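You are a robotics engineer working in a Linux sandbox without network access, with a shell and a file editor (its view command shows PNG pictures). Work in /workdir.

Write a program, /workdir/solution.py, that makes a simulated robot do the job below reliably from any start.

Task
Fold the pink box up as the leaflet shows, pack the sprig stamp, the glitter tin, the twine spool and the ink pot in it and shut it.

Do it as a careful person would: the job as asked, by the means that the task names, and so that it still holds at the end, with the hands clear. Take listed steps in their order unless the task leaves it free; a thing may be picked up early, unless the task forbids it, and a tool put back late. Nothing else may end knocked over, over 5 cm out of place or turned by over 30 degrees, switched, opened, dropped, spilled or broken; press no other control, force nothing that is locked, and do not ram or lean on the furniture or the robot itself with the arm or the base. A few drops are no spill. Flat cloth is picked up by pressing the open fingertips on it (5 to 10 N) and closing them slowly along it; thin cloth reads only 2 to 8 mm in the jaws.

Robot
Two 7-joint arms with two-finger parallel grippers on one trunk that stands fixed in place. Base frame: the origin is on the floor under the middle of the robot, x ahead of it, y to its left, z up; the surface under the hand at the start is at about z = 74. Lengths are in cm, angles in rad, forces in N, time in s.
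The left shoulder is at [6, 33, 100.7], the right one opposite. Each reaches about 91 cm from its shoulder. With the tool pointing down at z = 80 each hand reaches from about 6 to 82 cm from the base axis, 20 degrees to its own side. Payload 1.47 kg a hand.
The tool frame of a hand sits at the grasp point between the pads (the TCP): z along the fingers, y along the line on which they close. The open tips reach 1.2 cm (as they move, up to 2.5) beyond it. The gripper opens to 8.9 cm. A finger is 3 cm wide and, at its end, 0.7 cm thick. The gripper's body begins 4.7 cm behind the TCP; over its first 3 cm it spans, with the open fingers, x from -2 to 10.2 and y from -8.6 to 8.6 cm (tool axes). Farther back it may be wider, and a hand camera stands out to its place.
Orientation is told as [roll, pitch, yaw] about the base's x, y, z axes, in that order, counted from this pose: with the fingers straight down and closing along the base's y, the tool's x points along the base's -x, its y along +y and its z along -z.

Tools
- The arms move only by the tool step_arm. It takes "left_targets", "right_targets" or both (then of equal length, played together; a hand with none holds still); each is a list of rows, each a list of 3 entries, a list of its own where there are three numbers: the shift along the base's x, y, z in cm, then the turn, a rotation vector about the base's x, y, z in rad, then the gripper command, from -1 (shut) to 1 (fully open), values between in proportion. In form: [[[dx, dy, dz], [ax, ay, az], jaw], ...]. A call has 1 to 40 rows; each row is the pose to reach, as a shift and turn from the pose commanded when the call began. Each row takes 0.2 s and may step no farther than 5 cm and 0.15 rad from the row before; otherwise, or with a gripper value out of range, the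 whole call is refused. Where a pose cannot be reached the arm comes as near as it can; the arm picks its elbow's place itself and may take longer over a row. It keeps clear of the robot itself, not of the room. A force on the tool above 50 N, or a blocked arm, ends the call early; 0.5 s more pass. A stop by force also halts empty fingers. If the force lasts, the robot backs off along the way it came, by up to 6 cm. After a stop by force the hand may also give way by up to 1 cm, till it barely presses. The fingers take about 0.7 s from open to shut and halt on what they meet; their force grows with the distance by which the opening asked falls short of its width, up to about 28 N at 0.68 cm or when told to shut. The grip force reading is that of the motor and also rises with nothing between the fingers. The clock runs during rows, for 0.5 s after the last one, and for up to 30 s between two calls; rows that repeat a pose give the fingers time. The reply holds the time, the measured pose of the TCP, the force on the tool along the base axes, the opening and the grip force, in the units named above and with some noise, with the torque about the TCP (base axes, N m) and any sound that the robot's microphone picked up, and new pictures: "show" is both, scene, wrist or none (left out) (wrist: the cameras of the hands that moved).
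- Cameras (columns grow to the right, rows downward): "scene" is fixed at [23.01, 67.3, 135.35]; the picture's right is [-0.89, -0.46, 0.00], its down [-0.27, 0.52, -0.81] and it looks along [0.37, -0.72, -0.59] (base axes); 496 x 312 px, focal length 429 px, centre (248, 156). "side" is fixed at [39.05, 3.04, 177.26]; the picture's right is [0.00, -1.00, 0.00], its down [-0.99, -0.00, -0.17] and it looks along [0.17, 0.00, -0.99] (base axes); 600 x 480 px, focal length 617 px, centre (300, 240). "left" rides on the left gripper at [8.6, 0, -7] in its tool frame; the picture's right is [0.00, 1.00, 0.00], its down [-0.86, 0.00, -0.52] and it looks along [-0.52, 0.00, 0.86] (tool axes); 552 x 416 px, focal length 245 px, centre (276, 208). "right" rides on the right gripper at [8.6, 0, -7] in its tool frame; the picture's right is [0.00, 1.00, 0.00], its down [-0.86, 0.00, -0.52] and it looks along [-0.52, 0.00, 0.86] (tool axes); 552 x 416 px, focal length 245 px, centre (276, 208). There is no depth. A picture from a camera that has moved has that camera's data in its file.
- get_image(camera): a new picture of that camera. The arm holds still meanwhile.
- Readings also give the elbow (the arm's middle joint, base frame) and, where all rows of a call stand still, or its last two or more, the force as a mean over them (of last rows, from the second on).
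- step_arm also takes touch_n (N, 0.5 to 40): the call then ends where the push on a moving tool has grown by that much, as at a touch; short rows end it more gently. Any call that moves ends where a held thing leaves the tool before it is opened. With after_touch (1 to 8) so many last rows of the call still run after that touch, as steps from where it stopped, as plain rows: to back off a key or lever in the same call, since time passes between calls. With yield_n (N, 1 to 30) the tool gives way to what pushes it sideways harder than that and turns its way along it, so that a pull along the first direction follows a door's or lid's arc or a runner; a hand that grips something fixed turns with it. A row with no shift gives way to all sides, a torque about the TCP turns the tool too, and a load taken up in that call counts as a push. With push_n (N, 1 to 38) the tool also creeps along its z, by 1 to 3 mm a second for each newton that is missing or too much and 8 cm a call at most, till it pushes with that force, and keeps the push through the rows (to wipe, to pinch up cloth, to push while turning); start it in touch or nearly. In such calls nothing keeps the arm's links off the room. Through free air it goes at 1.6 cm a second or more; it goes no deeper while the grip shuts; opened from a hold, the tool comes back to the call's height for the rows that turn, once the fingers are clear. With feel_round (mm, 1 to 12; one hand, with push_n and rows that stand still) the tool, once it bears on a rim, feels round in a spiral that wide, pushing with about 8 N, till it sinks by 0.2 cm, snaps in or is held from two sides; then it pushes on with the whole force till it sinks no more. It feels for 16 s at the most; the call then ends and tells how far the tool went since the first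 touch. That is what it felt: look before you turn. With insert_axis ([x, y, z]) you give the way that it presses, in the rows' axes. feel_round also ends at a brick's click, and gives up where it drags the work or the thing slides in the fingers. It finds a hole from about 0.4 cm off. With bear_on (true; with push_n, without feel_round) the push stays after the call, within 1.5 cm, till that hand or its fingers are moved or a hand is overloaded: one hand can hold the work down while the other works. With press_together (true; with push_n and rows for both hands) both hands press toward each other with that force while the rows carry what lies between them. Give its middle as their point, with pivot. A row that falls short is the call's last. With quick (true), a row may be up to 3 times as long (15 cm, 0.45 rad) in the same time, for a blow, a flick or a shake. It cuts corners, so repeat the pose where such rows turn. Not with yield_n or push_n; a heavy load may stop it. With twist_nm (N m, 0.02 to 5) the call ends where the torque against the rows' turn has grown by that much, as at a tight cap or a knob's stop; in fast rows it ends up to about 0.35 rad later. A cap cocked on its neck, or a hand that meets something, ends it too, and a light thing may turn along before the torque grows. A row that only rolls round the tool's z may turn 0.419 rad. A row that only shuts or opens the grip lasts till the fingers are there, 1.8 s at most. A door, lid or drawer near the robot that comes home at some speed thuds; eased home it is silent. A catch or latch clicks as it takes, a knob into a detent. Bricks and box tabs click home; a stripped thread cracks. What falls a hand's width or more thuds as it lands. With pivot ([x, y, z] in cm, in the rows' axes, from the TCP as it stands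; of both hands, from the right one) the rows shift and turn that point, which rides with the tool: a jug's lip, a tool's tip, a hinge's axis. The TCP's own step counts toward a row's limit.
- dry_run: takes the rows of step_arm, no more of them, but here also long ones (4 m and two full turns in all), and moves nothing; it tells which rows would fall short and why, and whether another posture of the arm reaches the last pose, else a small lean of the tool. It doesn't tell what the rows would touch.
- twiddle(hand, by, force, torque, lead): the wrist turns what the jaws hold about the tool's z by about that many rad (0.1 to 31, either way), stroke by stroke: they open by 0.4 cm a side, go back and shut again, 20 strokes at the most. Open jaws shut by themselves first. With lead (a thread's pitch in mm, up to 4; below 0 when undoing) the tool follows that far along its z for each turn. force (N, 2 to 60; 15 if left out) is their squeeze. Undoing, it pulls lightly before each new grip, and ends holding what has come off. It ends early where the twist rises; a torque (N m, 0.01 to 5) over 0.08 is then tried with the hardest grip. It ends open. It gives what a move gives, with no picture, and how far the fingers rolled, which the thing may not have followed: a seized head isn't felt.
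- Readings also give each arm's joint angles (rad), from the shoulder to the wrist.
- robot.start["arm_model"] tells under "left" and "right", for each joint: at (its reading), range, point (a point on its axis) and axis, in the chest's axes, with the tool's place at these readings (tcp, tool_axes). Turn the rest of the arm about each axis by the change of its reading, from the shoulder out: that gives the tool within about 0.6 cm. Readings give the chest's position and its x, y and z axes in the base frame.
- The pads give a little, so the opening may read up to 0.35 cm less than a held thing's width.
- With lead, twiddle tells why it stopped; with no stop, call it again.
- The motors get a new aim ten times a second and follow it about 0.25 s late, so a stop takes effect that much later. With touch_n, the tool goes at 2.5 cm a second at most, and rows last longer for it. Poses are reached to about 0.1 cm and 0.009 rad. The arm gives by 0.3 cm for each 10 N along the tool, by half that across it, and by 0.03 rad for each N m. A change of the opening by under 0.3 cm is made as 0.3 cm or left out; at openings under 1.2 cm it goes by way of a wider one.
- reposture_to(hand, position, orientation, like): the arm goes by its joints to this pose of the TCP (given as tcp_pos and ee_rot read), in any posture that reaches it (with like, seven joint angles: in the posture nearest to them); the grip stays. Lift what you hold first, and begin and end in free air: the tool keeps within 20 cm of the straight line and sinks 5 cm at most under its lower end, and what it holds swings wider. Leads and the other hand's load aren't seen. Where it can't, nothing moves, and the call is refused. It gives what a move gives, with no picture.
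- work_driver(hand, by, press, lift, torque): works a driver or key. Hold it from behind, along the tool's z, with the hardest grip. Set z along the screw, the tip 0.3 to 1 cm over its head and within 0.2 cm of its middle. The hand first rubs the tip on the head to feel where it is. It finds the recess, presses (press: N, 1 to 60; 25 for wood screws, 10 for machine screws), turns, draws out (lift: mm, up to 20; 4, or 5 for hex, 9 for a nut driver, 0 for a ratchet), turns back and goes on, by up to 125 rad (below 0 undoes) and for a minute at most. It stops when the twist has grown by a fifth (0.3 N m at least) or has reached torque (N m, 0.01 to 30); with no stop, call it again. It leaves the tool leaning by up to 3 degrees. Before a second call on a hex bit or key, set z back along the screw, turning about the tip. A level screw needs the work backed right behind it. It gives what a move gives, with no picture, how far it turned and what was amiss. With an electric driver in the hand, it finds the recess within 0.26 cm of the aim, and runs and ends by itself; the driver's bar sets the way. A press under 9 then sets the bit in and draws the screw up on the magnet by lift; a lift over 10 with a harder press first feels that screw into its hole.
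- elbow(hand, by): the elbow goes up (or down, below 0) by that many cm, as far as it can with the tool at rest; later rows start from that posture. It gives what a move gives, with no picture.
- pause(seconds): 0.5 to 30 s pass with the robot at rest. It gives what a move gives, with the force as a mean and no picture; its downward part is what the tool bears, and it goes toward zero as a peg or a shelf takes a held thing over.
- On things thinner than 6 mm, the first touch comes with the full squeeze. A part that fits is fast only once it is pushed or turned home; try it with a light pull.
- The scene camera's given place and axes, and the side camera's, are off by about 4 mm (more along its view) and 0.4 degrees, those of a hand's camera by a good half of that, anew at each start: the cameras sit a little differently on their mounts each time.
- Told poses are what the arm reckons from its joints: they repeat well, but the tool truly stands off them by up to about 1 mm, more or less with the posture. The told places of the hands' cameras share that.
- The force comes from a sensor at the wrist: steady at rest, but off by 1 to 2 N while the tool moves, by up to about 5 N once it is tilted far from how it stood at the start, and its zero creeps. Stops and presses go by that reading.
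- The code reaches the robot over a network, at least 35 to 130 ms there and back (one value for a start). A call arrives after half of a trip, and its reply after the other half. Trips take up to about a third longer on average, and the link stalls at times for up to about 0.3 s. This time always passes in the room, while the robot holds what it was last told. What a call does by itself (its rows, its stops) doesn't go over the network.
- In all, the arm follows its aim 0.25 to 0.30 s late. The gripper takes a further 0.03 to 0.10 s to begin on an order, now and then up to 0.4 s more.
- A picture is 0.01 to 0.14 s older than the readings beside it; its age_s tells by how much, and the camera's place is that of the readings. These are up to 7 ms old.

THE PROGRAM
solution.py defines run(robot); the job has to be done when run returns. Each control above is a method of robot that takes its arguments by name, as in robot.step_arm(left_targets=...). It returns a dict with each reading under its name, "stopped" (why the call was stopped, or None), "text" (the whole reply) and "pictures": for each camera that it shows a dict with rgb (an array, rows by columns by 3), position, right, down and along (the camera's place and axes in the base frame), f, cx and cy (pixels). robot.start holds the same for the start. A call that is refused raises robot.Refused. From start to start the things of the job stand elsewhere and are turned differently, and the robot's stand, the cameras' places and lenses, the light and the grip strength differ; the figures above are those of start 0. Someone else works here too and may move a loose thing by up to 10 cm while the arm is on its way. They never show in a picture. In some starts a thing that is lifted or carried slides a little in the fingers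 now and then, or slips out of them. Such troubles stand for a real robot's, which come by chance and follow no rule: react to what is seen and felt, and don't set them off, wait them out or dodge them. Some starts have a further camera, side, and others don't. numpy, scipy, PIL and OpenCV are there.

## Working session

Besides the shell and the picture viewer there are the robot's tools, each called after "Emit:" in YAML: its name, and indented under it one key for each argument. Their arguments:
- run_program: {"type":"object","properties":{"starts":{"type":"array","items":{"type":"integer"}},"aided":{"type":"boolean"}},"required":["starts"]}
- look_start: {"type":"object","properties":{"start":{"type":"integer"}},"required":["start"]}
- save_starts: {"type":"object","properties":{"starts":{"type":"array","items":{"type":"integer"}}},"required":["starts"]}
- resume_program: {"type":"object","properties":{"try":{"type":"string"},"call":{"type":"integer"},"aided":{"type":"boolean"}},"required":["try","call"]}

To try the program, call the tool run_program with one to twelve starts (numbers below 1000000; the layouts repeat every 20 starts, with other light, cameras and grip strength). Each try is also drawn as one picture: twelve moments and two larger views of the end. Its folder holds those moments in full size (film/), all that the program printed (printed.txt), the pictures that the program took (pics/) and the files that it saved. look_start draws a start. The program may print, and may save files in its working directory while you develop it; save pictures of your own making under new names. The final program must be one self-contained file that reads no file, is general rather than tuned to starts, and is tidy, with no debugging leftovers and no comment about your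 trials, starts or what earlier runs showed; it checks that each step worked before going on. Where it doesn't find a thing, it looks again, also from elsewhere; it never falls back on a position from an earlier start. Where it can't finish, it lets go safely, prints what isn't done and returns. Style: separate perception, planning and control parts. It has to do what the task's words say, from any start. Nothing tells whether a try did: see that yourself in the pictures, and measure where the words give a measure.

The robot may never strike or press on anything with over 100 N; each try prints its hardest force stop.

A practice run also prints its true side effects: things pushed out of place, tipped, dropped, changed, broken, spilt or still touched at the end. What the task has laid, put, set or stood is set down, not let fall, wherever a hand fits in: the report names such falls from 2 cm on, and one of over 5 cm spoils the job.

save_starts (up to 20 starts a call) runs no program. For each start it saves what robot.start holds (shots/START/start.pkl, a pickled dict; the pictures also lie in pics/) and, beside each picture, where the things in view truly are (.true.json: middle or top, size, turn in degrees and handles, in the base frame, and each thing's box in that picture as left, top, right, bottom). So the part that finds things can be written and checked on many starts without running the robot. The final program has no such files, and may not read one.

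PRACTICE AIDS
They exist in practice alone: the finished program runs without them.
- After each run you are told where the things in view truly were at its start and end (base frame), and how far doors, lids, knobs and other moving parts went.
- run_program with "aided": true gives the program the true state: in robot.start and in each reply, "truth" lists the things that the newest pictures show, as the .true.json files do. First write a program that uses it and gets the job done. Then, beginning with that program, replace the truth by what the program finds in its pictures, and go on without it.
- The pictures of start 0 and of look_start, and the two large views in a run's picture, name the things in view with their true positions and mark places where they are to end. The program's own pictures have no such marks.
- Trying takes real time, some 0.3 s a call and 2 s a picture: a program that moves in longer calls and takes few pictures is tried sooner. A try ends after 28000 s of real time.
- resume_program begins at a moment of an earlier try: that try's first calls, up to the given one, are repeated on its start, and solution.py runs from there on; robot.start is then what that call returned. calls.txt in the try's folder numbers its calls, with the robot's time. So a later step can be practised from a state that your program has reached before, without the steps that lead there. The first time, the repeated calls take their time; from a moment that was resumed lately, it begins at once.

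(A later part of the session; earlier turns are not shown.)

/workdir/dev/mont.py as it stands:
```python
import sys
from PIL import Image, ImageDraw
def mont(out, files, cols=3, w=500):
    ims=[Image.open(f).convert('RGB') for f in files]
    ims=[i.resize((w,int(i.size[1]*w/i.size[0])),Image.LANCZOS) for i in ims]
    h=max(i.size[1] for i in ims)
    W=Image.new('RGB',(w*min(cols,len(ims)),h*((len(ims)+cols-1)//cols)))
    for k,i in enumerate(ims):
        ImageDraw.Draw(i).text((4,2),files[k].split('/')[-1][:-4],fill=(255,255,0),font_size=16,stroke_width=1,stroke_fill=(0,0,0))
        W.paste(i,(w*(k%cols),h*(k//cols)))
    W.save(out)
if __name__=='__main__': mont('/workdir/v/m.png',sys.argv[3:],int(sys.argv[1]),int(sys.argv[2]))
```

View /workdir/v/m.png

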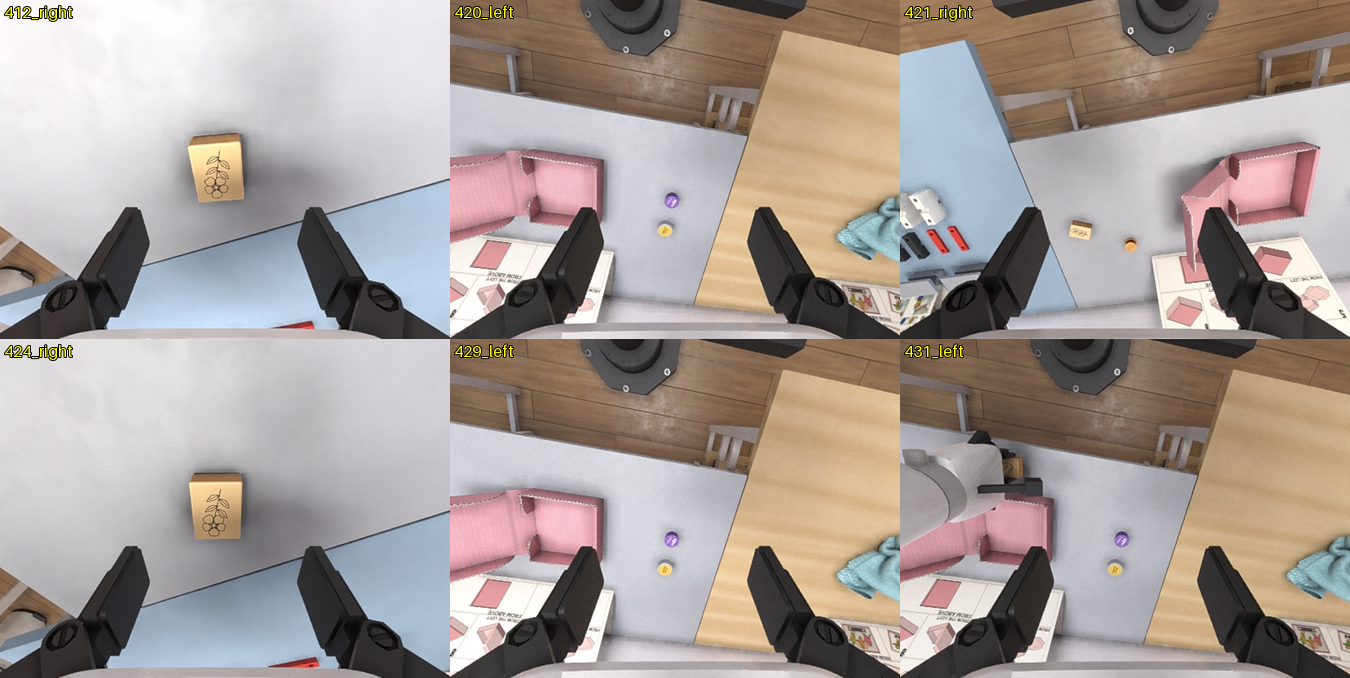

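Emit:
run_program:
  starts: [122,123,124,125,126,127,128,129,130,131]

```text
start 122: the program ran to its end; ended at 1015 s after 473 calls; force stops 0; side effects: none; picture: runs/095_start122/film.png
truly, at the start (base frame, cm): pink box middle [45.3, 9.8, 74.1], turned -165.0 degrees; sprig stamp middle [57.6, -39.6, 75.1], turned 161.0 degrees; pink box inside top [45.4, 9.6, 74.3], turned -165.0 degrees; glitter tin middle [73.2, 34.6, 75.0], turned -118.0 degrees; twine spool middle [66.6, -26.3, 75.0], turned -157.0 degrees; ink pot middle [49.7, 39.9, 75.0], turned -156.0 degrees; pink box left front ear middle [53.0, 22.9, 74.1], turned to -0.0 degrees (shut 90.0, open 0.0); pink box left side middle [55.8, 12.6, 74.1], turned to 0.0 degrees (shut 90.0, open 0.0); pink box front wall middle [42.6, 19.8, 74.1], turned to -0.0 degrees (shut 90.0, open 0.0); pink box wall top middle [41.9, 22.3, 74.1], turned to -0.0 degrees (shut 90.0, open 0.0); pink box inner wall middle [41.2, 24.8, 74.1], turned to 0.0 degrees (shut 90.0, open 0.0); box leaflet middle [71.6, 7.7, 87.3], turned -83.0 degrees; pink box right lid wing middle [41.2, -12.7, 74.1], turned to 0.0 degrees (shut 90.0, open 0.0); pink box lid middle [50.7, -9.8, 74.1], turned to 0.0 degrees (shut 90.0, open 0.0); pink box lid flap middle [53.2, -19.0, 74.1], turned to 0.0 degrees (shut 90.0, open 0.0); pink box left back ear middle [58.6, 2.6, 74.1], turned to 0.0 degrees (shut 90.0, open 0.0)
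truly, at the end (base frame, cm): pink box middle [45.8, 8.0, 74.1], turned -180.0 degrees; pink box inside top [45.8, 7.8, 74.3], turned -180.0 degrees; ink pot middle [49.2, 10.8, 75.4], turned -131.0 degrees; pink box wall top middle [45.7, 15.9, 78.7], turned to 89.5 degrees (shut 90.0, open 0.0); pink box right front ear middle [39.9, 15.8, 76.4], turned to 89.6 degrees (shut 90.0, open 0.0); pink box front wall middle [45.7, 16.2, 76.4], turned to 89.3 degrees (shut 90.0, open 0.0); pink box inner wall middle [45.7, 15.5, 76.4], turned to 89.6 degrees (shut 90.0, open 0.0); pink box lid flap middle [45.7, 15.0, 76.2], turned to 85.0 degrees (shut 90.0, open 0.0); pink box left front ear middle [51.5, 15.9, 76.4], turned to 89.6 degrees (shut 90.0, open 0.0); pink box lid middle [45.8, 7.3, 78.3], turned to 94.7 degrees (shut 90.0, open 0.0); pink box right side middle [37.1, 7.9, 76.4], turned to 89.5 degrees (shut 90.0, open 0.0); pink box right lid wing middle [37.7, 7.5, 76.6], turned to 95.2 degrees (shut 90.0, open 0.0); pink box left lid wing middle [54.0, 7.6, 76.6], turned to 91.3 degrees (shut 90.0, open 0.0); pink box left side middle [54.5, 8.1, 76.4], turned to 89.5 degrees (shut 90.0, open 0.0); pink box right back ear middle [39.7, 0.1, 76.4], turned to 89.4 degrees (shut 90.0, open 0.0); pink box back wall middle [45.9, -0.3, 76.4], turned to 87.6 degrees (shut 90.0, open 0.0)
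truly, parts that move: pink box left front ear turns from 90 (shut) to 0 (open) degrees: -0 at the start, -0 to 150.6 on the way, 89.6 at the end; pink box left side turns from 90 (shut) to 0 (open) degrees: 0 at the start, 0 to 92 on the way, 89.5 at the end; pink box front wall turns from 90 (shut) to 0 (open) degrees: -0 at the start, -0 to 90.5 on the way, 89.3 at the end; pink box wall top turns from 90 (shut) to 0 (open) degrees: -0 at the start, -0 to 93.8 on the way, 89.5 at the end; pink box inner wall turns from 90 (shut) to 0 (open) degrees: 0 at the start, 0 to 114.5 on the way, 89.6 at the end; pink box right lid wing turns from 90 (shut) to 0 (open) degrees: 0 at the start, 0 to 159.8 on the way, 95.2 at the end; pink box lid turns from 90 (shut) to 0 (open) degrees: 0 at the start, -0.9 to 94.7 on the way, 94.7 at the end; pink box lid flap turns from 90 (shut) to 0 (open) degrees: 0 at the start, 0 to 120.5 on the way, 85 at the end
Could not pack the items yet: the fingers did not close on the ink pot
The box is folded, packed and shut.

start 123: the program ran to its end; ended at 998 s after 471 calls; force stops 0; side effects: none; picture: runs/095_start123/film.png
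truly, at the start (base frame, cm): pink box middle [48.9, 0.7, 74.1], turned 9.0 degrees; sprig stamp middle [74.0, -37.1, 75.1], turned 151.0 degrees; pink box inside top [48.8, 0.9, 74.3], turned 9.0 degrees; glitter tin middle [68.0, 3.6, 75.0], turned -170.0 degrees; twine spool middle [54.7, -28.9, 75.0], turned -58.0 degrees; ink pot middle [71.4, 31.8, 75.0], turned 12.0 degrees; pink box left front ear middle [39.8, -11.6, 74.1], turned to -0.0 degrees (shut 90.0, open 0.0); pink box inner wall middle [51.3, -14.7, 74.1], turned to 0.0 degrees (shut 90.0, open 0.0); pink box wall top middle [50.9, -12.1, 74.1], turned to -0.0 degrees (shut 90.0, open 0.0); pink box front wall middle [50.5, -9.6, 74.1], turned to -0.0 degrees (shut 90.0, open 0.0); pink box left back ear middle [36.5, 9.2, 74.1], turned to 0.0 degrees (shut 90.0, open 0.0); pink box back wall middle [47.2, 11.0, 74.1], turned to -0.0 degrees (shut 90.0, open 0.0); pink box left lid wing middle [35.8, 19.5, 74.1], turned to 0.0 degrees (shut 90.0, open 0.0); pink box left side middle [38.1, -1.0, 74.1], turned to 0.0 degrees (shut 90.0, open 0.0); pink box lid middle [45.6, 20.8, 74.1], turned to 0.0 degrees (shut 90.0, open 0.0); pink box right front ear middle [61.3, -8.1, 74.1], turned to -0.0 degrees (shut 90.0, open 0.0)
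truly, at the end (base frame, cm): pink box middle [54.7, -4.5, 74.1], turned 1.0 degrees; sprig stamp middle [58.1, -1.7, 75.4], turned -178.0 degrees; pink box inside top [54.7, -4.3, 74.3], turned 1.0 degrees; glitter tin middle [50.9, -1.6, 75.3], turned -151.0 degrees; twine spool middle [51.2, -7.6, 75.3], turned -85.0 degrees; ink pot middle [58.5, -6.9, 75.4], turned 32.0 degrees; pink box wall top middle [54.9, -12.4, 78.7], turned to 87.1 degrees (shut 90.0, open 0.0); pink box left front ear middle [49.0, -12.5, 76.4], turned to 89.6 degrees (shut 90.0, open 0.0); pink box front wall middle [54.9, -12.7, 76.4], turned to 89.3 degrees (shut 90.0, open 0.0); pink box inner wall middle [54.8, -12.0, 76.5], turned to 92.0 degrees (shut 90.0, open 0.0); pink box lid flap middle [54.8, -11.5, 76.3], turned to 85.3 degrees (shut 90.0, open 0.0); pink box left side middle [46.0, -4.7, 76.4], turned to 89.5 degrees (shut 90.0, open 0.0); pink box left lid wing middle [46.6, -4.2, 76.7], turned to 95.2 degrees (shut 90.0, open 0.0); pink box lid middle [54.7, -3.8, 78.4], turned to 94.3 degrees (shut 90.0, open 0.0); pink box left back ear middle [48.4, 3.2, 76.4], turned to 89.8 degrees (shut 90.0, open 0.0); pink box right front ear middle [60.7, -12.2, 76.4], turned to 89.6 degrees (shut 90.0, open 0.0)
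truly, parts that move: pink box left front ear turns from 90 (shut) to 0 (open) degrees: -0 at the start, -0 to 150.8 on the way, 89.6 at the end; pink box inner wall turns from 90 (shut) to 0 (open) degrees: 0 at the start, -1.4 to 114.4 on the way, 92 at the end; pink box wall top turns from 90 (shut) to 0 (open) degrees: -0 at the start, -0 to 94 on the way, 87.1 at the end; pink box front wall turns from 90 (shut) to 0 (open) degrees: -0 at the start, -0 to 90.5 on the way, 89.3 at the end; pink box left back ear turns from 90 (shut) to 0 (open) degrees: 0 at the start, 0 to 152.5 on the way, 89.8 at the end; pink box back wall turns from 90 (shut) to 0 (open) degrees: -0 at the start, -0.2 to 90.6 on the way, 87.5 at the end; pink box left lid wing turns from 90 (shut) to 0 (open) degrees: 0 at the start, 0 to 160.1 on the way, 95.2 at the end; pink box left side turns from 90 (shut) to 0 (open) degrees: 0 at the start, 0 to 92 on the way, 89.5 at the end
The box is folded, packed and shut.

start 124: the program ran to its end; ended at 931 s after 458 calls; force stops 0; side effects: none; picture: runs/095_start124/film.png
truly, at the start (base frame, cm): pink box middle [46.2, 12.5, 74.1], turned 180.0 degrees; sprig stamp middle [50.7, -25.9, 75.1], turned -114.0 degrees; pink box inside top [46.2, 12.3, 74.3], turned 180.0 degrees; glitter tin middle [54.2, 34.6, 75.0], turned 50.0 degrees; twine spool middle [60.2, -28.7, 75.0], turned -69.0 degrees; ink pot middle [51.9, 42.0, 75.0], turned 142.0 degrees; pink box lid middle [46.1, -7.8, 74.1], turned to 0.0 degrees (shut 90.0, open 0.0); pink box wall top middle [46.3, 25.5, 74.1], turned to -0.0 degrees (shut 90.0, open 0.0); pink box inner wall middle [46.3, 28.0, 74.1], turned to 0.0 degrees (shut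 90.0, open 0.0); pink box front wall middle [46.3, 22.9, 74.1], turned to -0.0 degrees (shut 90.0, open 0.0); pink box lid flap middle [46.0, -17.3, 74.1], turned to 0.0 degrees (shut 90.0, open 0.0); pink box right lid wing middle [36.1, -8.1, 74.1], turned to 0.0 degrees (shut 90.0, open 0.0); pink box left lid wing middle [56.0, -8.2, 74.1], turned to 0.0 degrees (shut 90.0, open 0.0); pink box left front ear middle [57.2, 23.1, 74.1], turned to -0.0 degrees (shut 90.0, open 0.0); pink box back wall middle [46.1, 2.1, 74.1], turned to -0.0 degrees (shut 90.0, open 0.0); pink box right front ear middle [35.4, 23.2, 74.1], turned to -0.0 degrees (shut 90.0, open 0.0)
truly, at the end (base frame, cm): pink box middle [50.5, 6.4, 74.1], turned 179.0 degrees; sprig stamp middle [54.1, 3.2, 75.4], turned 179.0 degrees; pink box inside top [50.5, 6.2, 74.3], turned 179.0 degrees; glitter tin middle [46.6, 3.3, 75.3], turned 78.0 degrees; ink pot middle [54.0, 9.3, 75.4], turned 161.0 degrees; pink box wall top middle [50.5, 14.2, 78.7], turned to 85.4 degrees (shut 90.0, open 0.0); pink box right front ear middle [44.7, 14.3, 76.4], turned to 89.6 degrees (shut 90.0, open 0.0); pink box front wall middle [50.6, 14.6, 76.4], turned to 89.4 degrees (shut 90.0, open 0.0); pink box inner wall middle [50.5, 13.8, 76.5], turned to 93.7 degrees (shut 90.0, open 0.0); pink box lid flap middle [50.5, 13.4, 76.3], turned to 86.1 degrees (shut 90.0, open 0.0); pink box right side middle [41.8, 6.5, 76.4], turned to 89.4 degrees (shut 90.0, open 0.0); pink box right lid wing middle [42.3, 6.1, 76.7], turned to 93.0 degrees (shut 90.0, open 0.0); pink box left front ear middle [56.4, 14.1, 76.4], turned to 89.6 degrees (shut 90.0, open 0.0); pink box lid middle [50.5, 5.7, 78.4], turned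 to 93.7 degrees (shut 90.0, open 0.0); pink box right back ear middle [44.2, -1.4, 76.4], turned to 90.5 degrees (shut 90.0, open 0.0); pink box back wall middle [50.4, -1.9, 76.4], turned to 88.1 degrees (shut 90.0, open 0.0)
truly, parts that move: pink box lid turns from 90 (shut) to 0 (open) degrees: 0 at the start, -0.7 to 93.7 on the way, 93.7 at the end; pink box wall top turns from 90 (shut) to 0 (open) degrees: -0 at the start, -0 to 93.7 on the way, 85.4 at the end; pink box inner wall turns from 90 (shut) to 0 (open) degrees: 0 at the start, -0.9 to 115.4 on the way, 93.7 at the end; pink box front wall turns from 90 (shut) to 0 (open) degrees: -0 at the start, -0 to 90.6 on the way, 89.4 at the end; pink box lid flap turns from 90 (shut) to 0 (open) degrees: 0 at the start, 0 to 121.3 on the way, 86.1 at the end; pink box right lid wing turns from 90 (shut) to 0 (open) degrees: 0 at the start, 0 to 156.3 on the way, 93 at the end; pink box left lid wing turns from 90 (shut) to 0 (open) degrees: 0 at the start, 0 to 154.2 on the way, 91.7 at the end; pink box left front ear turns from 90 (shut) to 0 (open) degrees: -0 at the start, -0 to 151.2 on the way, 89.6 at the end
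Could not lay the blank square yet: the fingers did not close on the twine spool
The box is folded, packed and shut.

start 125: the program ran to its end; ended at 938 s after 457 calls; force stops 0; side effects: none; picture: runs/095_start125/film.png
truly, at the start (base frame, cm): pink box middle [51.8, 15.5, 74.1], turned -179.0 degrees; sprig stamp middle [55.8, -28.5, 75.1], turned -11.0 degrees; pink box inside top [51.8, 15.3, 74.3], turned -179.0 degrees; glitter tin middle [77.4, 23.5, 75.0], turned 177.0 degrees; twine spool middle [73.5, -31.7, 75.0], turned -19.0 degrees; ink pot middle [59.2, 40.3, 75.0], turned -58.0 degrees; pink box lid flap middle [52.5, -14.3, 74.1], turned to 0.0 degrees (shut 90.0, open 0.0); pink box lid middle [52.3, -4.8, 74.1], turned to 0.0 degrees (shut 90.0, open 0.0); pink box left lid wing middle [62.2, -4.9, 74.1], turned to 0.0 degrees (shut 90.0, open 0.0); pink box right lid wing middle [42.4, -5.4, 74.1], turned to 0.0 degrees (shut 90.0, open 0.0); pink box back wall middle [52.1, 5.0, 74.1], turned to -0.0 degrees (shut 90.0, open 0.0); box leaflet middle [79.9, -2.0, 87.3], turned -89.0 degrees; pink box left back ear middle [62.9, 5.4, 74.1], turned to 0.0 degrees (shut 90.0, open 0.0); pink box right front ear middle [40.7, 25.9, 74.1], turned to -0.0 degrees (shut 90.0, open 0.0); pink box right side middle [40.9, 15.2, 74.1], turned to 0.0 degrees (shut 90.0, open 0.0); pink box right back ear middle [41.2, 4.9, 74.1], turned to 0.0 degrees (shut 90.0, open 0.0)
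truly, at the end (base frame, cm): pink box middle [50.3, 7.7, 74.1], turned 180.0 degrees; sprig stamp middle [53.9, 5.0, 75.4], turned 0.0 degrees; pink box inside top [50.3, 7.5, 74.3], turned 180.0 degrees; glitter tin middle [46.4, 4.5, 75.3], turned -111.0 degrees; twine spool middle [46.8, 10.5, 75.3], turned -49.0 degrees; ink pot middle [53.8, 10.5, 75.4], turned -35.0 degrees; pink box wall top middle [50.3, 15.6, 78.7], turned to 89.2 degrees (shut 90.0, open 0.0); pink box right front ear middle [44.5, 15.6, 76.4], turned to 89.6 degrees (shut 90.0, open 0.0); pink box front wall middle [50.3, 15.9, 76.4], turned to 89.3 degrees (shut 90.0, open 0.0); pink box inner wall middle [50.3, 15.2, 76.4], turned to 89.9 degrees (shut 90.0, open 0.0); pink box lid flap middle [50.3, 14.7, 76.3], turned to 85.7 degrees (shut 90.0, open 0.0); pink box right side middle [41.6, 7.7, 76.4], turned to 89.5 degrees (shut 90.0, open 0.0); pink box lid middle [50.3, 7.0, 78.4], turned to 94.1 degrees (shut 90.0, open 0.0); pink box right lid wing middle [42.1, 7.3, 76.6], turned to 92.2 degrees (shut 90.0, open 0.0); pink box left front ear middle [56.1, 15.5, 76.4], turned to 89.6 degrees (shut 90.0, open 0.0); pink box left lid wing middle [58.4, 7.2, 76.6], turned to 91.8 degrees (shut 90.0, open 0.0)
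truly, parts that move: pink box lid flap turns from 90 (shut) to 0 (open) degrees: 0 at the start, 0 to 121.6 on the way, 85.7 at the end; pink box lid turns from 90 (shut) to 0 (open) degrees: 0 at the start, -0.7 to 94.1 on the way, 94.1 at the end; pink box left lid wing turns from 90 (shut) to 0 (open) degrees: 0 at the start, 0 to 154 on the way, 91.8 at the end; pink box right lid wing turns from 90 (shut) to 0 (open) degrees: 0 at the start, 0 to 154.6 on the way, 92.2 at the end; pink box back wall turns from 90 (shut) to 0 (open) degrees: -0 at the start, -0.1 to 90.6 on the way, 87.9 at the end; pink box left back ear turns from 90 (shut) to 0 (open) degrees: 0 at the start, 0 to 151 on the way, 89.5 at the end; pink box right front ear turns from 90 (shut) to 0 (open) degrees: -0 at the start, -0 to 149.8 on the way, 89.6 at the end; pink box right side turns from 90 (shut) to 0 (open) degrees: 0 at the start, 0 to 92 on the way, 89.5 at the end
Could not pack the items yet: the fingers did not close on the glitter tin
The box is folded, packed and shut.

start 126: the program ran to its end; ended at 1037 s after 504 calls; force stops 0; side effects: none; picture: runs/095_start126/film.png
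truly, at the start (base frame, cm): pink box middle [43.4, 7.6, 74.1], turned 167.0 degrees; sprig stamp middle [51.2, -28.5, 75.1], turned -169.0 degrees; pink box inside top [43.4, 7.4, 74.3], turned 167.0 degrees; glitter tin middle [33.1, 27.0, 75.0], turned 172.0 degrees; twine spool middle [58.2, -26.9, 75.0], turned -92.0 degrees; ink pot middle [66.3, 33.3, 75.0], turned -145.0 degrees; pink box inner wall middle [47.1, 22.7, 74.1], turned to 0.0 degrees (shut 90.0, open 0.0); pink box wall top middle [46.5, 20.2, 74.1], turned to -0.0 degrees (shut 90.0, open 0.0); pink box front wall middle [45.9, 17.7, 74.1], turned to -0.0 degrees (shut 90.0, open 0.0); pink box right front ear middle [35.3, 20.5, 74.1], turned to -0.0 degrees (shut 90.0, open 0.0); pink box left front ear middle [56.5, 15.4, 74.1], turned to -0.0 degrees (shut 90.0, open 0.0); pink box left lid wing middle [48.3, -14.8, 74.1], turned to 0.0 degrees (shut 90.0, open 0.0); pink box lid middle [38.7, -12.2, 74.1], turned to 0.0 degrees (shut 90.0, open 0.0); pink box left back ear middle [51.6, -5.0, 74.1], turned to 0.0 degrees (shut 90.0, open 0.0); pink box back wall middle [41.0, -2.6, 74.1], turned to -0.0 degrees (shut 90.0, open 0.0); pink box lid flap middle [36.5, -21.4, 74.1], turned to 0.0 degrees (shut 90.0, open 0.0)
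truly, at the end (base frame, cm): pink box middle [45.5, 7.8, 74.1], turned -179.0 degrees; sprig stamp middle [49.2, 4.9, 75.4], turned -178.0 degrees; pink box inside top [45.5, 7.6, 74.3], turned -179.0 degrees; glitter tin middle [41.8, 4.3, 75.3], turned -158.0 degrees; twine spool middle [41.9, 10.3, 75.3], turned -139.0 degrees; pink box wall top middle [45.3, 15.6, 78.7], turned to 88.1 degrees (shut 90.0, open 0.0); pink box right front ear middle [39.5, 15.5, 76.4], turned to 89.6 degrees (shut 90.0, open 0.0); pink box front wall middle [45.3, 16.0, 76.4], turned to 89.3 degrees (shut 90.0, open 0.0); pink box inner wall middle [45.3, 15.3, 76.5], turned to 91.0 degrees (shut 90.0, open 0.0); pink box lid flap middle [45.3, 14.8, 76.3], turned to 85.2 degrees (shut 90.0, open 0.0); pink box left front ear middle [51.1, 15.8, 76.4], turned to 89.6 degrees (shut 90.0, open 0.0); pink box lid middle [45.5, 7.1, 78.4], turned to 94.5 degrees (shut 90.0, open 0.0); pink box right lid wing middle [37.4, 7.1, 76.6], turned to 93.4 degrees (shut 90.0, open 0.0); pink box right side middle [36.8, 7.6, 76.4], turned to 89.5 degrees (shut 90.0, open 0.0); pink box left lid wing middle [53.6, 7.5, 76.6], turned to 92.9 degrees (shut 90.0, open 0.0); pink box left side middle [54.2, 8.0, 76.4], turned to 89.5 degrees (shut 90.0, open 0.0)
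truly, parts that move: pink box inner wall turns from 90 (shut) to 0 (open) degrees: 0 at the start, -0.6 to 117.3 on the way, 91 at the end; pink box wall top turns from 90 (shut) to 0 (open) degrees: -0 at the start, -0 to 93.8 on the way, 88.1 at the end; pink box front wall turns from 90 (shut) to 0 (open) degrees: -0 at the start, -0 to 90.5 on the way, 89.3 at the end; pink box right front ear turns from 90 (shut) to 0 (open) degrees: -0 at the start, -0 to 150.7 on the way, 89.6 at the end; pink box left front ear turns from 90 (shut) to 0 (open) degrees: -0 at the start, -0 to 151.2 on the way, 89.6 at the end; pink box left lid wing turns from 90 (shut) to 0 (open) degrees: 0 at the start, 0 to 156.1 on the way, 92.9 at the end; pink box lid turns from 90 (shut) to 0 (open) degrees: 0 at the start, -0.9 to 94.5 on the way, 94.5 at the end; pink box left back ear turns from 90 (shut) to 0 (open) degrees: 0 at the start, 0 to 151.2 on the way, 89.7 at the end
Could not lay the blank square yet: stopped in row 3 (right hand): the held thing left the tool; the commanded pose is now the measured one
The box is folded, packed and shut.

start 127: the program ran to its end; ended at 985 s after 472 calls; force stops 0; side effects: none; picture: runs/095_start127/film.png
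truly, at the start (base frame, cm): pink box middle [39.0, -2.5, 74.1], turned 173.0 degrees; sprig stamp middle [56.5, 0.7, 75.1], turned 175.0 degrees; pink box inside top [39.0, -2.7, 74.3], turned 173.0 degrees; glitter tin middle [60.8, 34.0, 75.0], turned -115.0 degrees; twine spool middle [52.6, -20.1, 75.0], turned 68.0 degrees; ink pot middle [45.7, 31.6, 75.0], turned 129.0 degrees; pink box left back ear middle [48.5, -14.2, 74.1], turned to 0.0 degrees (shut 90.0, open 0.0); pink box back wall middle [37.7, -12.9, 74.1], turned to -0.0 degrees (shut 90.0, open 0.0); pink box left side middle [49.8, -3.9, 74.1], turned to 0.0 degrees (shut 90.0, open 0.0); pink box left lid wing middle [46.3, -24.2, 74.1], turned to 0.0 degrees (shut 90.0, open 0.0); pink box lid middle [36.4, -22.7, 74.1], turned to 0.0 degrees (shut 90.0, open 0.0); pink box right back ear middle [26.9, -11.4, 74.1], turned to 0.0 degrees (shut 90.0, open 0.0); pink box right side middle [28.2, -1.1, 74.1], turned to 0.0 degrees (shut 90.0, open 0.0); pink box left front ear middle [51.2, 6.7, 74.1], turned to -0.0 degrees (shut 90.0, open 0.0); pink box front wall middle [40.3, 7.8, 74.1], turned to -0.0 degrees (shut 90.0, open 0.0); pink box right lid wing middle [26.6, -21.7, 74.1], turned to 0.0 degrees (shut 90.0, open 0.0)
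truly, at the end (base frame, cm): pink box middle [40.6, 7.2, 74.1], turned 177.0 degrees; sprig stamp middle [43.8, 3.7, 75.4], turned 177.0 degrees; pink box inside top [40.6, 7.0, 74.3], turned 177.0 degrees; twine spool middle [37.2, 10.4, 75.3], turned 29.0 degrees; ink pot middle [44.4, 9.9, 75.4], turned 143.0 degrees; pink box wall top middle [41.0, 15.1, 78.6], turned to 91.1 degrees (shut 90.0, open 0.0); pink box front wall middle [41.1, 15.4, 76.4], turned to 89.4 degrees (shut 90.0, open 0.0); pink box inner wall middle [41.0, 14.7, 76.4], turned to 88.0 degrees (shut 90.0, open 0.0); pink box right front ear middle [35.2, 15.4, 76.4], turned to 89.6 degrees (shut 90.0, open 0.0); pink box lid flap middle [41.0, 14.2, 76.2], turned to 85.2 degrees (shut 90.0, open 0.0); pink box left front ear middle [46.8, 14.7, 76.4], turned to 89.6 degrees (shut 90.0, open 0.0); pink box lid middle [40.5, 6.5, 78.3], turned to 94.5 degrees (shut 90.0, open 0.0); pink box right lid wing middle [32.6, 7.2, 76.6], turned to 96.2 degrees (shut 90.0, open 0.0); pink box right side middle [31.9, 7.7, 76.4], turned to 89.5 degrees (shut 90.0, open 0.0); pink box left lid wing middle [48.8, 6.3, 76.6], turned to 89.4 degrees (shut 90.0, open 0.0); pink box left side middle [49.2, 6.7, 76.4], turned to 89.5 degrees (shut 90.0, open 0.0)
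truly, parts that move: pink box left back ear turns from 90 (shut) to 0 (open) degrees: 0 at the start, 0 to 149.1 on the way, 89.4 at the end; pink box back wall turns from 90 (shut) to 0 (open) degrees: -0 at the start, -0.1 to 90.6 on the way, 87.7 at the end; pink box left side turns from 90 (shut) to 0 (open) degrees: 0 at the start, 0 to 92 on the way, 89.5 at the end; pink box left lid wing turns from 90 (shut) to 0 (open) degrees: 0 at the start, 0 to 149.8 on the way, 89.4 at the end; pink box lid turns from 90 (shut) to 0 (open) degrees: 0 at the start, -0.5 to 94.5 on the way, 94.5 at the end; pink box right back ear turns from 90 (shut) to 0 (open) degrees: 0 at the start, 0 to 150 on the way, 89.4 at the end; pink box right side turns from 90 (shut) to 0 (open) degrees: 0 at the start, 0 to 92 on the way, 89.5 at the end; pink box left front ear turns from 90 (shut) to 0 (open) degrees: -0 at the start, -0 to 151.1 on the way, 89.6 at the end
Could not pack the items yet: the ink pot is not where it was
The box is folded, packed and shut.

start 128: the program ran to its end; ended at 1024 s after 489 calls; force stops 0; side effects: none; picture: runs/095_start128/film.png
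truly, at the start (base frame, cm): pink box middle [46.4, 11.1, 74.1], turned 143.0 degrees; sprig stamp middle [60.8, -29.8, 75.1], turned 123.0 degrees; pink box inside top [46.3, 11.0, 74.3], turned 143.0 degrees; glitter tin middle [74.5, 34.5, 75.0], turned 6.0 degrees; twine spool middle [45.4, -23.0, 75.0], turned -50.0 degrees; ink pot middle [60.5, 29.6, 75.0], turned -115.0 degrees; pink box right front ear middle [44.2, 26.2, 74.1], turned to -0.0 degrees (shut 90.0, open 0.0); pink box right side middle [37.7, 17.7, 74.1], turned to 0.0 degrees (shut 90.0, open 0.0); pink box left lid wing middle [41.9, -11.3, 74.1], turned to 0.0 degrees (shut 90.0, open 0.0); pink box lid middle [34.2, -5.1, 74.1], turned to -0.0 degrees (shut 90.0, open 0.0); pink box front wall middle [52.7, 19.4, 74.1], turned to -0.0 degrees (shut 90.0, open 0.0); pink box lid flap middle [28.5, -12.7, 74.1], turned to 0.0 degrees (shut 90.0, open 0.0); pink box back wall middle [40.1, 2.8, 74.1], turned to -0.0 degrees (shut 90.0, open 0.0); pink box left back ear middle [48.9, -3.7, 74.1], turned to 0.0 degrees (shut 90.0, open 0.0); pink box wall top middle [54.3, 21.5, 74.1], turned to -0.0 degrees (shut 90.0, open 0.0); pink box inner wall middle [55.8, 23.5, 74.1], turned to 0.0 degrees (shut 90.0, open 0.0)
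truly, at the end (base frame, cm): pink box middle [49.6, 6.0, 74.1], turned -179.0 degrees; pink box inside top [49.6, 5.8, 74.3], turned -179.0 degrees; glitter tin middle [45.8, 2.5, 75.3], turned 34.0 degrees; twine spool middle [46.1, 9.1, 75.3], turned -68.0 degrees; ink pot middle [53.1, 8.6, 75.4], turned -81.0 degrees; pink box wall top middle [49.5, 13.8, 78.7], turned to 86.6 degrees (shut 90.0, open 0.0); pink box right front ear middle [43.7, 13.7, 76.4], turned to 89.6 degrees (shut 90.0, open 0.0); pink box front wall middle [49.5, 14.1, 76.4], turned to 89.3 degrees (shut 90.0, open 0.0); pink box inner wall middle [49.5, 13.4, 76.5], turned to 92.4 degrees (shut 90.0, open 0.0); pink box lid flap middle [49.5, 13.0, 76.4], turned to 85.8 degrees (shut 90.0, open 0.0); pink box left front ear middle [55.3, 13.9, 76.4], turned to 89.6 degrees (shut 90.0, open 0.0); pink box lid middle [49.6, 5.3, 78.4], turned to 93.9 degrees (shut 90.0, open 0.0); pink box right side middle [40.9, 5.9, 76.4], turned to 89.4 degrees (shut 90.0, open 0.0); pink box right lid wing middle [41.5, 5.4, 76.7], turned to 94.1 degrees (shut 90.0, open 0.0); pink box right back ear middle [43.6, -1.9, 76.4], turned to 89.7 degrees (shut 90.0, open 0.0); pink box back wall middle [49.7, -2.3, 76.4], turned to 87.7 degrees (shut 90.0, open 0.0)
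truly, parts that move: pink box right front ear turns from 90 (shut) to 0 (open) degrees: -0 at the start, -0 to 149.6 on the way, 89.6 at the end; pink box right side turns from 90 (shut) to 0 (open) degrees: 0 at the start, 0 to 92 on the way, 89.4 at the end; pink box left lid wing turns from 90 (shut) to 0 (open) degrees: 0 at the start, 0 to 152.9 on the way, 91.3 at the end; pink box lid turns from 90 (shut) to 0 (open) degrees: -0 at the start, -0.6 to 93.9 on the way, 93.9 at the end; pink box front wall turns from 90 (shut) to 0 (open) degrees: -0 at the start, -0 to 90.6 on the way, 89.3 at the end; pink box lid flap turns from 90 (shut) to 0 (open) degrees: 0 at the start, 0 to 121.4 on the way, 85.8 at the end; pink box back wall turns from 90 (shut) to 0 (open) degrees: -0 at the start, -0.1 to 90.6 on the way, 87.7 at the end; pink box left back ear turns from 90 (shut) to 0 (open) degrees: 0 at the start, 0 to 149.3 on the way, 89.7 at the end
Could not lay the blank square yet: the fingers did not close on the glitter tin
The box is folded, packed and shut.

start 129: the program ran to its end; ended at 1066 s after 523 calls; force stops 0; side effects: none; picture: runs/095_start129/film.png
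truly, at the start (base frame, cm): pink box middle [41.5, 0.2, 74.1], turned -19.0 degrees; sprig stamp middle [55.9, -16.9, 75.1], turned -49.0 degrees; pink box inside top [41.5, 0.4, 74.3], turned -19.0 degrees; glitter tin middle [78.2, 25.5, 75.0], turned -30.0 degrees; twine spool middle [34.7, -27.8, 75.0], turned -116.0 degrees; ink pot middle [57.9, 34.9, 75.0], turned -145.0 degrees; pink box right front ear middle [48.2, -13.5, 74.1], turned to -0.0 degrees (shut 90.0, open 0.0); pink box wall top middle [37.2, -12.1, 74.1], turned to -0.0 degrees (shut 90.0, open 0.0); pink box front wall middle [38.0, -9.6, 74.1], turned to -0.0 degrees (shut 90.0, open 0.0); pink box inner wall middle [36.3, -14.5, 74.1], turned to 0.0 degrees (shut 90.0, open 0.0); pink box left lid wing middle [39.0, 22.9, 74.1], turned to 0.0 degrees (shut 90.0, open 0.0); pink box right side middle [51.8, -3.4, 74.1], turned to 0.0 degrees (shut 90.0, open 0.0); pink box lid middle [48.2, 19.4, 74.1], turned to 0.0 degrees (shut 90.0, open 0.0); pink box left back ear middle [34.7, 13.6, 74.1], turned to 0.0 degrees (shut 90.0, open 0.0); pink box back wall middle [45.0, 10.0, 74.1], turned to -0.0 degrees (shut 90.0, open 0.0); pink box lid flap middle [51.4, 28.3, 74.1], turned to 0.0 degrees (shut 90.0, open 0.0)
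truly, at the end (base frame, cm): pink box middle [45.3, -8.4, 74.1], turned 1.0 degrees; sprig stamp middle [48.8, -5.0, 75.4], turned 1.0 degrees; pink box inside top [45.3, -8.2, 74.3], turned 1.0 degrees; glitter tin middle [41.5, -5.4, 75.3], turned -7.0 degrees; twine spool middle [41.8, -11.2, 75.3], turned -142.0 degrees; pink box wall top middle [45.4, -16.2, 78.7], turned to 89.3 degrees (shut 90.0, open 0.0); pink box left front ear middle [39.6, -16.3, 76.4], turned to 89.6 degrees (shut 90.0, open 0.0); pink box front wall middle [45.4, -16.5, 76.4], turned to 89.3 degrees (shut 90.0, open 0.0); pink box inner wall middle [45.4, -15.8, 76.4], turned to 89.8 degrees (shut 90.0, open 0.0); pink box lid flap middle [45.4, -15.4, 76.3], turned to 85.5 degrees (shut 90.0, open 0.0); pink box right front ear middle [51.2, -16.1, 76.4], turned to 89.6 degrees (shut 90.0, open 0.0); pink box lid middle [45.3, -7.7, 78.4], turned to 94.2 degrees (shut 90.0, open 0.0); pink box left lid wing middle [37.2, -8.1, 76.7], turned to 95.2 degrees (shut 90.0, open 0.0); pink box left side middle [36.6, -8.5, 76.4], turned to 89.5 degrees (shut 90.0, open 0.0); pink box right lid wing middle [53.4, -7.8, 76.7], turned to 90.4 degrees (shut 90.0, open 0.0); pink box right side middle [53.9, -8.2, 76.4], turned to 89.5 degrees (shut 90.0, open 0.0)
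truly, parts that move: pink box right front ear turns from 90 (shut) to 0 (open) degrees: -0 at the start, -0 to 152 on the way, 89.6 at the end; pink box wall top turns from 90 (shut) to 0 (open) degrees: -0 at the start, -0 to 93.8 on the way, 89.3 at the end; pink box front wall turns from 90 (shut) to 0 (open) degrees: -0 at the start, -0 to 90.6 on the way, 89.3 at the end; pink box inner wall turns from 90 (shut) to 0 (open) degrees: 0 at the start, -1 to 114.5 on the way, 89.8 at the end; pink box left lid wing turns from 90 (shut) to 0 (open) degrees: 0 at the start, 0 to 159.6 on the way, 95.2 at the end; pink box right side turns from 90 (shut) to 0 (open) degrees: 0 at the start, 0 to 92 on the way, 89.5 at the end; pink box lid turns from 90 (shut) to 0 (open) degrees: 0 at the start, -0.7 to 94.2 on the way, 94.2 at the end; pink box left back ear turns from 90 (shut) to 0 (open) degrees: 0 at the start, 0 to 150.8 on the way, 89.4 at the end
Could not pack the items yet: stopped in row 7 (right hand): the held thing left the tool; the commanded pose is now the measured one
Could not pack the items yet: the fingers met something at the sprig stamp
The box is folded, packed and shut.

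start 130: the program ran to its end; ended at 1078 s after 562 calls; force stops 0; side effects: none; picture: runs/095_start130/film.png
truly, at the start (base frame, cm): pink box middle [56.8, 12.9, 74.1], turned -177.0 degrees; sprig stamp middle [67.4, -38.0, 75.1], turned -50.0 degrees; pink box inside top [56.8, 12.7, 74.3], turned -177.0 degrees; glitter tin middle [60.8, 41.2, 75.0], turned -101.0 degrees; twine spool middle [68.7, -28.4, 75.0], turned -7.0 degrees; ink pot middle [93.1, 31.7, 75.0], turned -117.0 degrees; pink box right lid wing middle [48.1, -8.3, 74.1], turned to 0.0 degrees (shut 90.0, open 0.0); pink box right front ear middle [45.2, 22.9, 74.1], turned to -0.0 degrees (shut 90.0, open 0.0); pink box right back ear middle [46.5, 1.9, 74.1], turned to 0.0 degrees (shut 90.0, open 0.0); pink box lid middle [58.0, -7.4, 74.1], turned to 0.0 degrees (shut 90.0, open 0.0); pink box lid flap middle [58.5, -16.8, 74.1], turned to 0.0 degrees (shut 90.0, open 0.0); pink box wall top middle [56.0, 25.9, 74.1], turned to -0.0 degrees (shut 90.0, open 0.0); pink box front wall middle [56.1, 23.3, 74.1], turned to -0.0 degrees (shut 90.0, open 0.0); pink box right side middle [45.9, 12.2, 74.1], turned to 0.0 degrees (shut 90.0, open 0.0); pink box inner wall middle [55.8, 28.4, 74.1], turned to 0.0 degrees (shut 90.0, open 0.0); pink box back wall middle [57.4, 2.5, 74.1], turned to -0.0 degrees (shut 90.0, open 0.0)
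truly, at the end (base frame, cm): pink box middle [60.3, 4.7, 74.1], turned 179.0 degrees; sprig stamp middle [63.7, 2.2, 75.4], turned -1.0 degrees; pink box inside top [60.3, 4.5, 74.3], turned 179.0 degrees; twine spool middle [56.8, 7.9, 75.3], turned -30.0 degrees; pink box right front ear middle [54.6, 12.7, 76.4], turned to 89.6 degrees (shut 90.0, open 0.0); pink box wall top middle [60.5, 12.5, 78.7], turned to 87.8 degrees (shut 90.0, open 0.0); pink box front wall middle [60.5, 12.9, 76.4], turned to 89.3 degrees (shut 90.0, open 0.0); pink box right side middle [51.6, 4.9, 76.4], turned to 89.5 degrees (shut 90.0, open 0.0); pink box inner wall middle [60.4, 12.2, 76.5], turned to 91.3 degrees (shut 90.0, open 0.0); pink box right lid wing middle [52.2, 4.4, 76.7], turned to 94.3 degrees (shut 90.0, open 0.0); pink box lid flap middle [60.4, 11.7, 76.3], turned to 85.3 degrees (shut 90.0, open 0.0); pink box right back ear middle [54.0, -3.0, 76.4], turned to 89.6 degrees (shut 90.0, open 0.0); pink box lid middle [60.3, 4.0, 78.4], turned to 94.4 degrees (shut 90.0, open 0.0)
truly, parts that move: pink box right lid wing turns from 90 (shut) to 0 (open) degrees: 0 at the start, 0 to 158.5 on the way, 94.3 at the end; pink box right front ear turns from 90 (shut) to 0 (open) degrees: -0 at the start, -0 to 149.5 on the way, 89.6 at the end; pink box right back ear turns from 90 (shut) to 0 (open) degrees: 0 at the start, 0 to 149.8 on the way, 89.6 at the end; pink box lid turns from 90 (shut) to 0 (open) degrees: 0 at the start, -0.7 to 94.4 on the way, 94.4 at the end; pink box lid flap turns from 90 (shut) to 0 (open) degrees: 0 at the start, 0 to 120.7 on the way, 85.3 at the end; pink box wall top turns from 90 (shut) to 0 (open) degrees: -0 at the start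, -0 to 98.5 on the way, 87.8 at the end; pink box front wall turns from 90 (shut) to 0 (open) degrees: -0 at the start, -0 to 90.5 on the way, 89.3 at the end; pink box right side turns from 90 (shut) to 0 (open) degrees: 0 at the start, 0 to 92 on the way, 89.5 at the end
The box is folded, packed and shut.

start 131: the program ran to its end; ended at 1087 s after 506 calls; force stops 0; side effects: none; picture: runs/095_start131/film.png
truly, at the start (base frame, cm): pink box middle [52.7, 14.3, 74.1], turned -164.0 degrees; sprig stamp middle [50.0, -22.8, 75.1], turned 147.0 degrees; pink box inside top [52.8, 14.2, 74.3], turned -164.0 degrees; glitter tin middle [67.6, 40.6, 75.0], turned 144.0 degrees; twine spool middle [59.0, -23.0, 75.0], turned -32.0 degrees; ink pot middle [69.3, 21.2, 75.0], turned -35.0 degrees; pink box front wall middle [49.8, 24.4, 74.1], turned to -0.0 degrees (shut 90.0, open 0.0); pink box wall top middle [49.1, 26.9, 74.1], turned to -0.0 degrees (shut 90.0, open 0.0); pink box inner wall middle [48.4, 29.3, 74.1], turned to 0.0 degrees (shut 90.0, open 0.0); pink box right lid wing middle [48.8, -8.2, 74.1], turned to 0.0 degrees (shut 90.0, open 0.0); pink box right front ear middle [39.3, 21.6, 74.1], turned to -0.0 degrees (shut 90.0, open 0.0); pink box left front ear middle [60.2, 27.6, 74.1], turned to -0.0 degrees (shut 90.0, open 0.0); pink box right side middle [42.2, 11.3, 74.1], turned to 0.0 degrees (shut 90.0, open 0.0); pink box left side middle [63.2, 17.3, 74.1], turned to 0.0 degrees (shut 90.0, open 0.0); pink box right back ear middle [45.1, 1.4, 74.1], turned to 0.0 degrees (shut 90.0, open 0.0); pink box lid flap middle [60.9, -14.3, 74.1], turned to 0.0 degrees (shut 90.0, open 0.0)
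truly, at the end (base frame, cm): pink box middle [55.2, 5.0, 74.1], turned 180.0 degrees; pink box inside top [55.2, 4.8, 74.3], turned 180.0 degrees; glitter tin middle [51.5, 1.8, 75.3], turned 166.0 degrees; ink pot middle [58.9, 7.8, 75.4], turned -15.0 degrees; pink box right front ear middle [49.5, 12.9, 76.4], turned to 89.6 degrees (shut 90.0, open 0.0); pink box wall top middle [55.3, 12.8, 78.7], turned to 88.8 degrees (shut 90.0, open 0.0); pink box front wall middle [55.3, 13.2, 76.4], turned to 89.3 degrees (shut 90.0, open 0.0); pink box inner wall middle [55.3, 12.5, 76.5], turned to 90.3 degrees (shut 90.0, open 0.0); pink box lid flap middle [55.3, 12.0, 76.3], turned to 85.5 degrees (shut 90.0, open 0.0); pink box right side middle [46.6, 5.1, 76.4], turned to 89.5 degrees (shut 90.0, open 0.0); pink box right lid wing middle [47.1, 4.6, 76.6], turned to 92.8 degrees (shut 90.0, open 0.0); pink box lid middle [55.2, 4.3, 78.4], turned to 94.2 degrees (shut 90.0, open 0.0); pink box left front ear middle [61.1, 12.8, 76.4], turned to 89.6 degrees (shut 90.0, open 0.0); pink box right back ear middle [49.0, -2.8, 76.4], turned to 90.1 degrees (shut 90.0, open 0.0); pink box back wall middle [55.2, -3.3, 76.4], turned to 87.8 degrees (shut 90.0, open 0.0)
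truly, parts that move: pink box front wall turns from 90 (shut) to 0 (open) degrees: -0 at the start, -0 to 90.5 on the way, 89.3 at the end; pink box wall top turns from 90 (shut) to 0 (open) degrees: -0 at the start, -0 to 93.7 on the way, 88.8 at the end; pink box inner wall turns from 90 (shut) to 0 (open) degrees: 0 at the start, -0.6 to 114.9 on the way, 90.3 at the end; pink box right lid wing turns from 90 (shut) to 0 (open) degrees: 0 at the start, 0 to 156.1 on the way, 92.8 at the end; pink box right front ear turns from 90 (shut) to 0 (open) degrees: -0 at the start, -0 to 149.7 on the way, 89.6 at the end; pink box left front ear turns from 90 (shut) to 0 (open) degrees: -0 at the start, -0 to 150.4 on the way, 89.6 at the end; pink box right side turns from 90 (shut) to 0 (open) degrees: 0 at the start, 0 to 92.1 on the way, 89.5 at the end; pink box left side turns from 90 (shut) to 0 (open) degrees: 0 at the start, 0 to 92 on the way, 89.5 at the end
Could not pack the items yet: the fingers did not close on the sprig stamp
The box is folded, packed and shut.
```

```bash
cd /workdir && f(){ ls runs/095_start$1/pics/*.png | tail -6 | head -1; }; python3 dev/mont.py 4 380 $(for s in 122 123 124 125 126 127 128 129 130 131; do f $s; done)
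```

```text
(no output)
```

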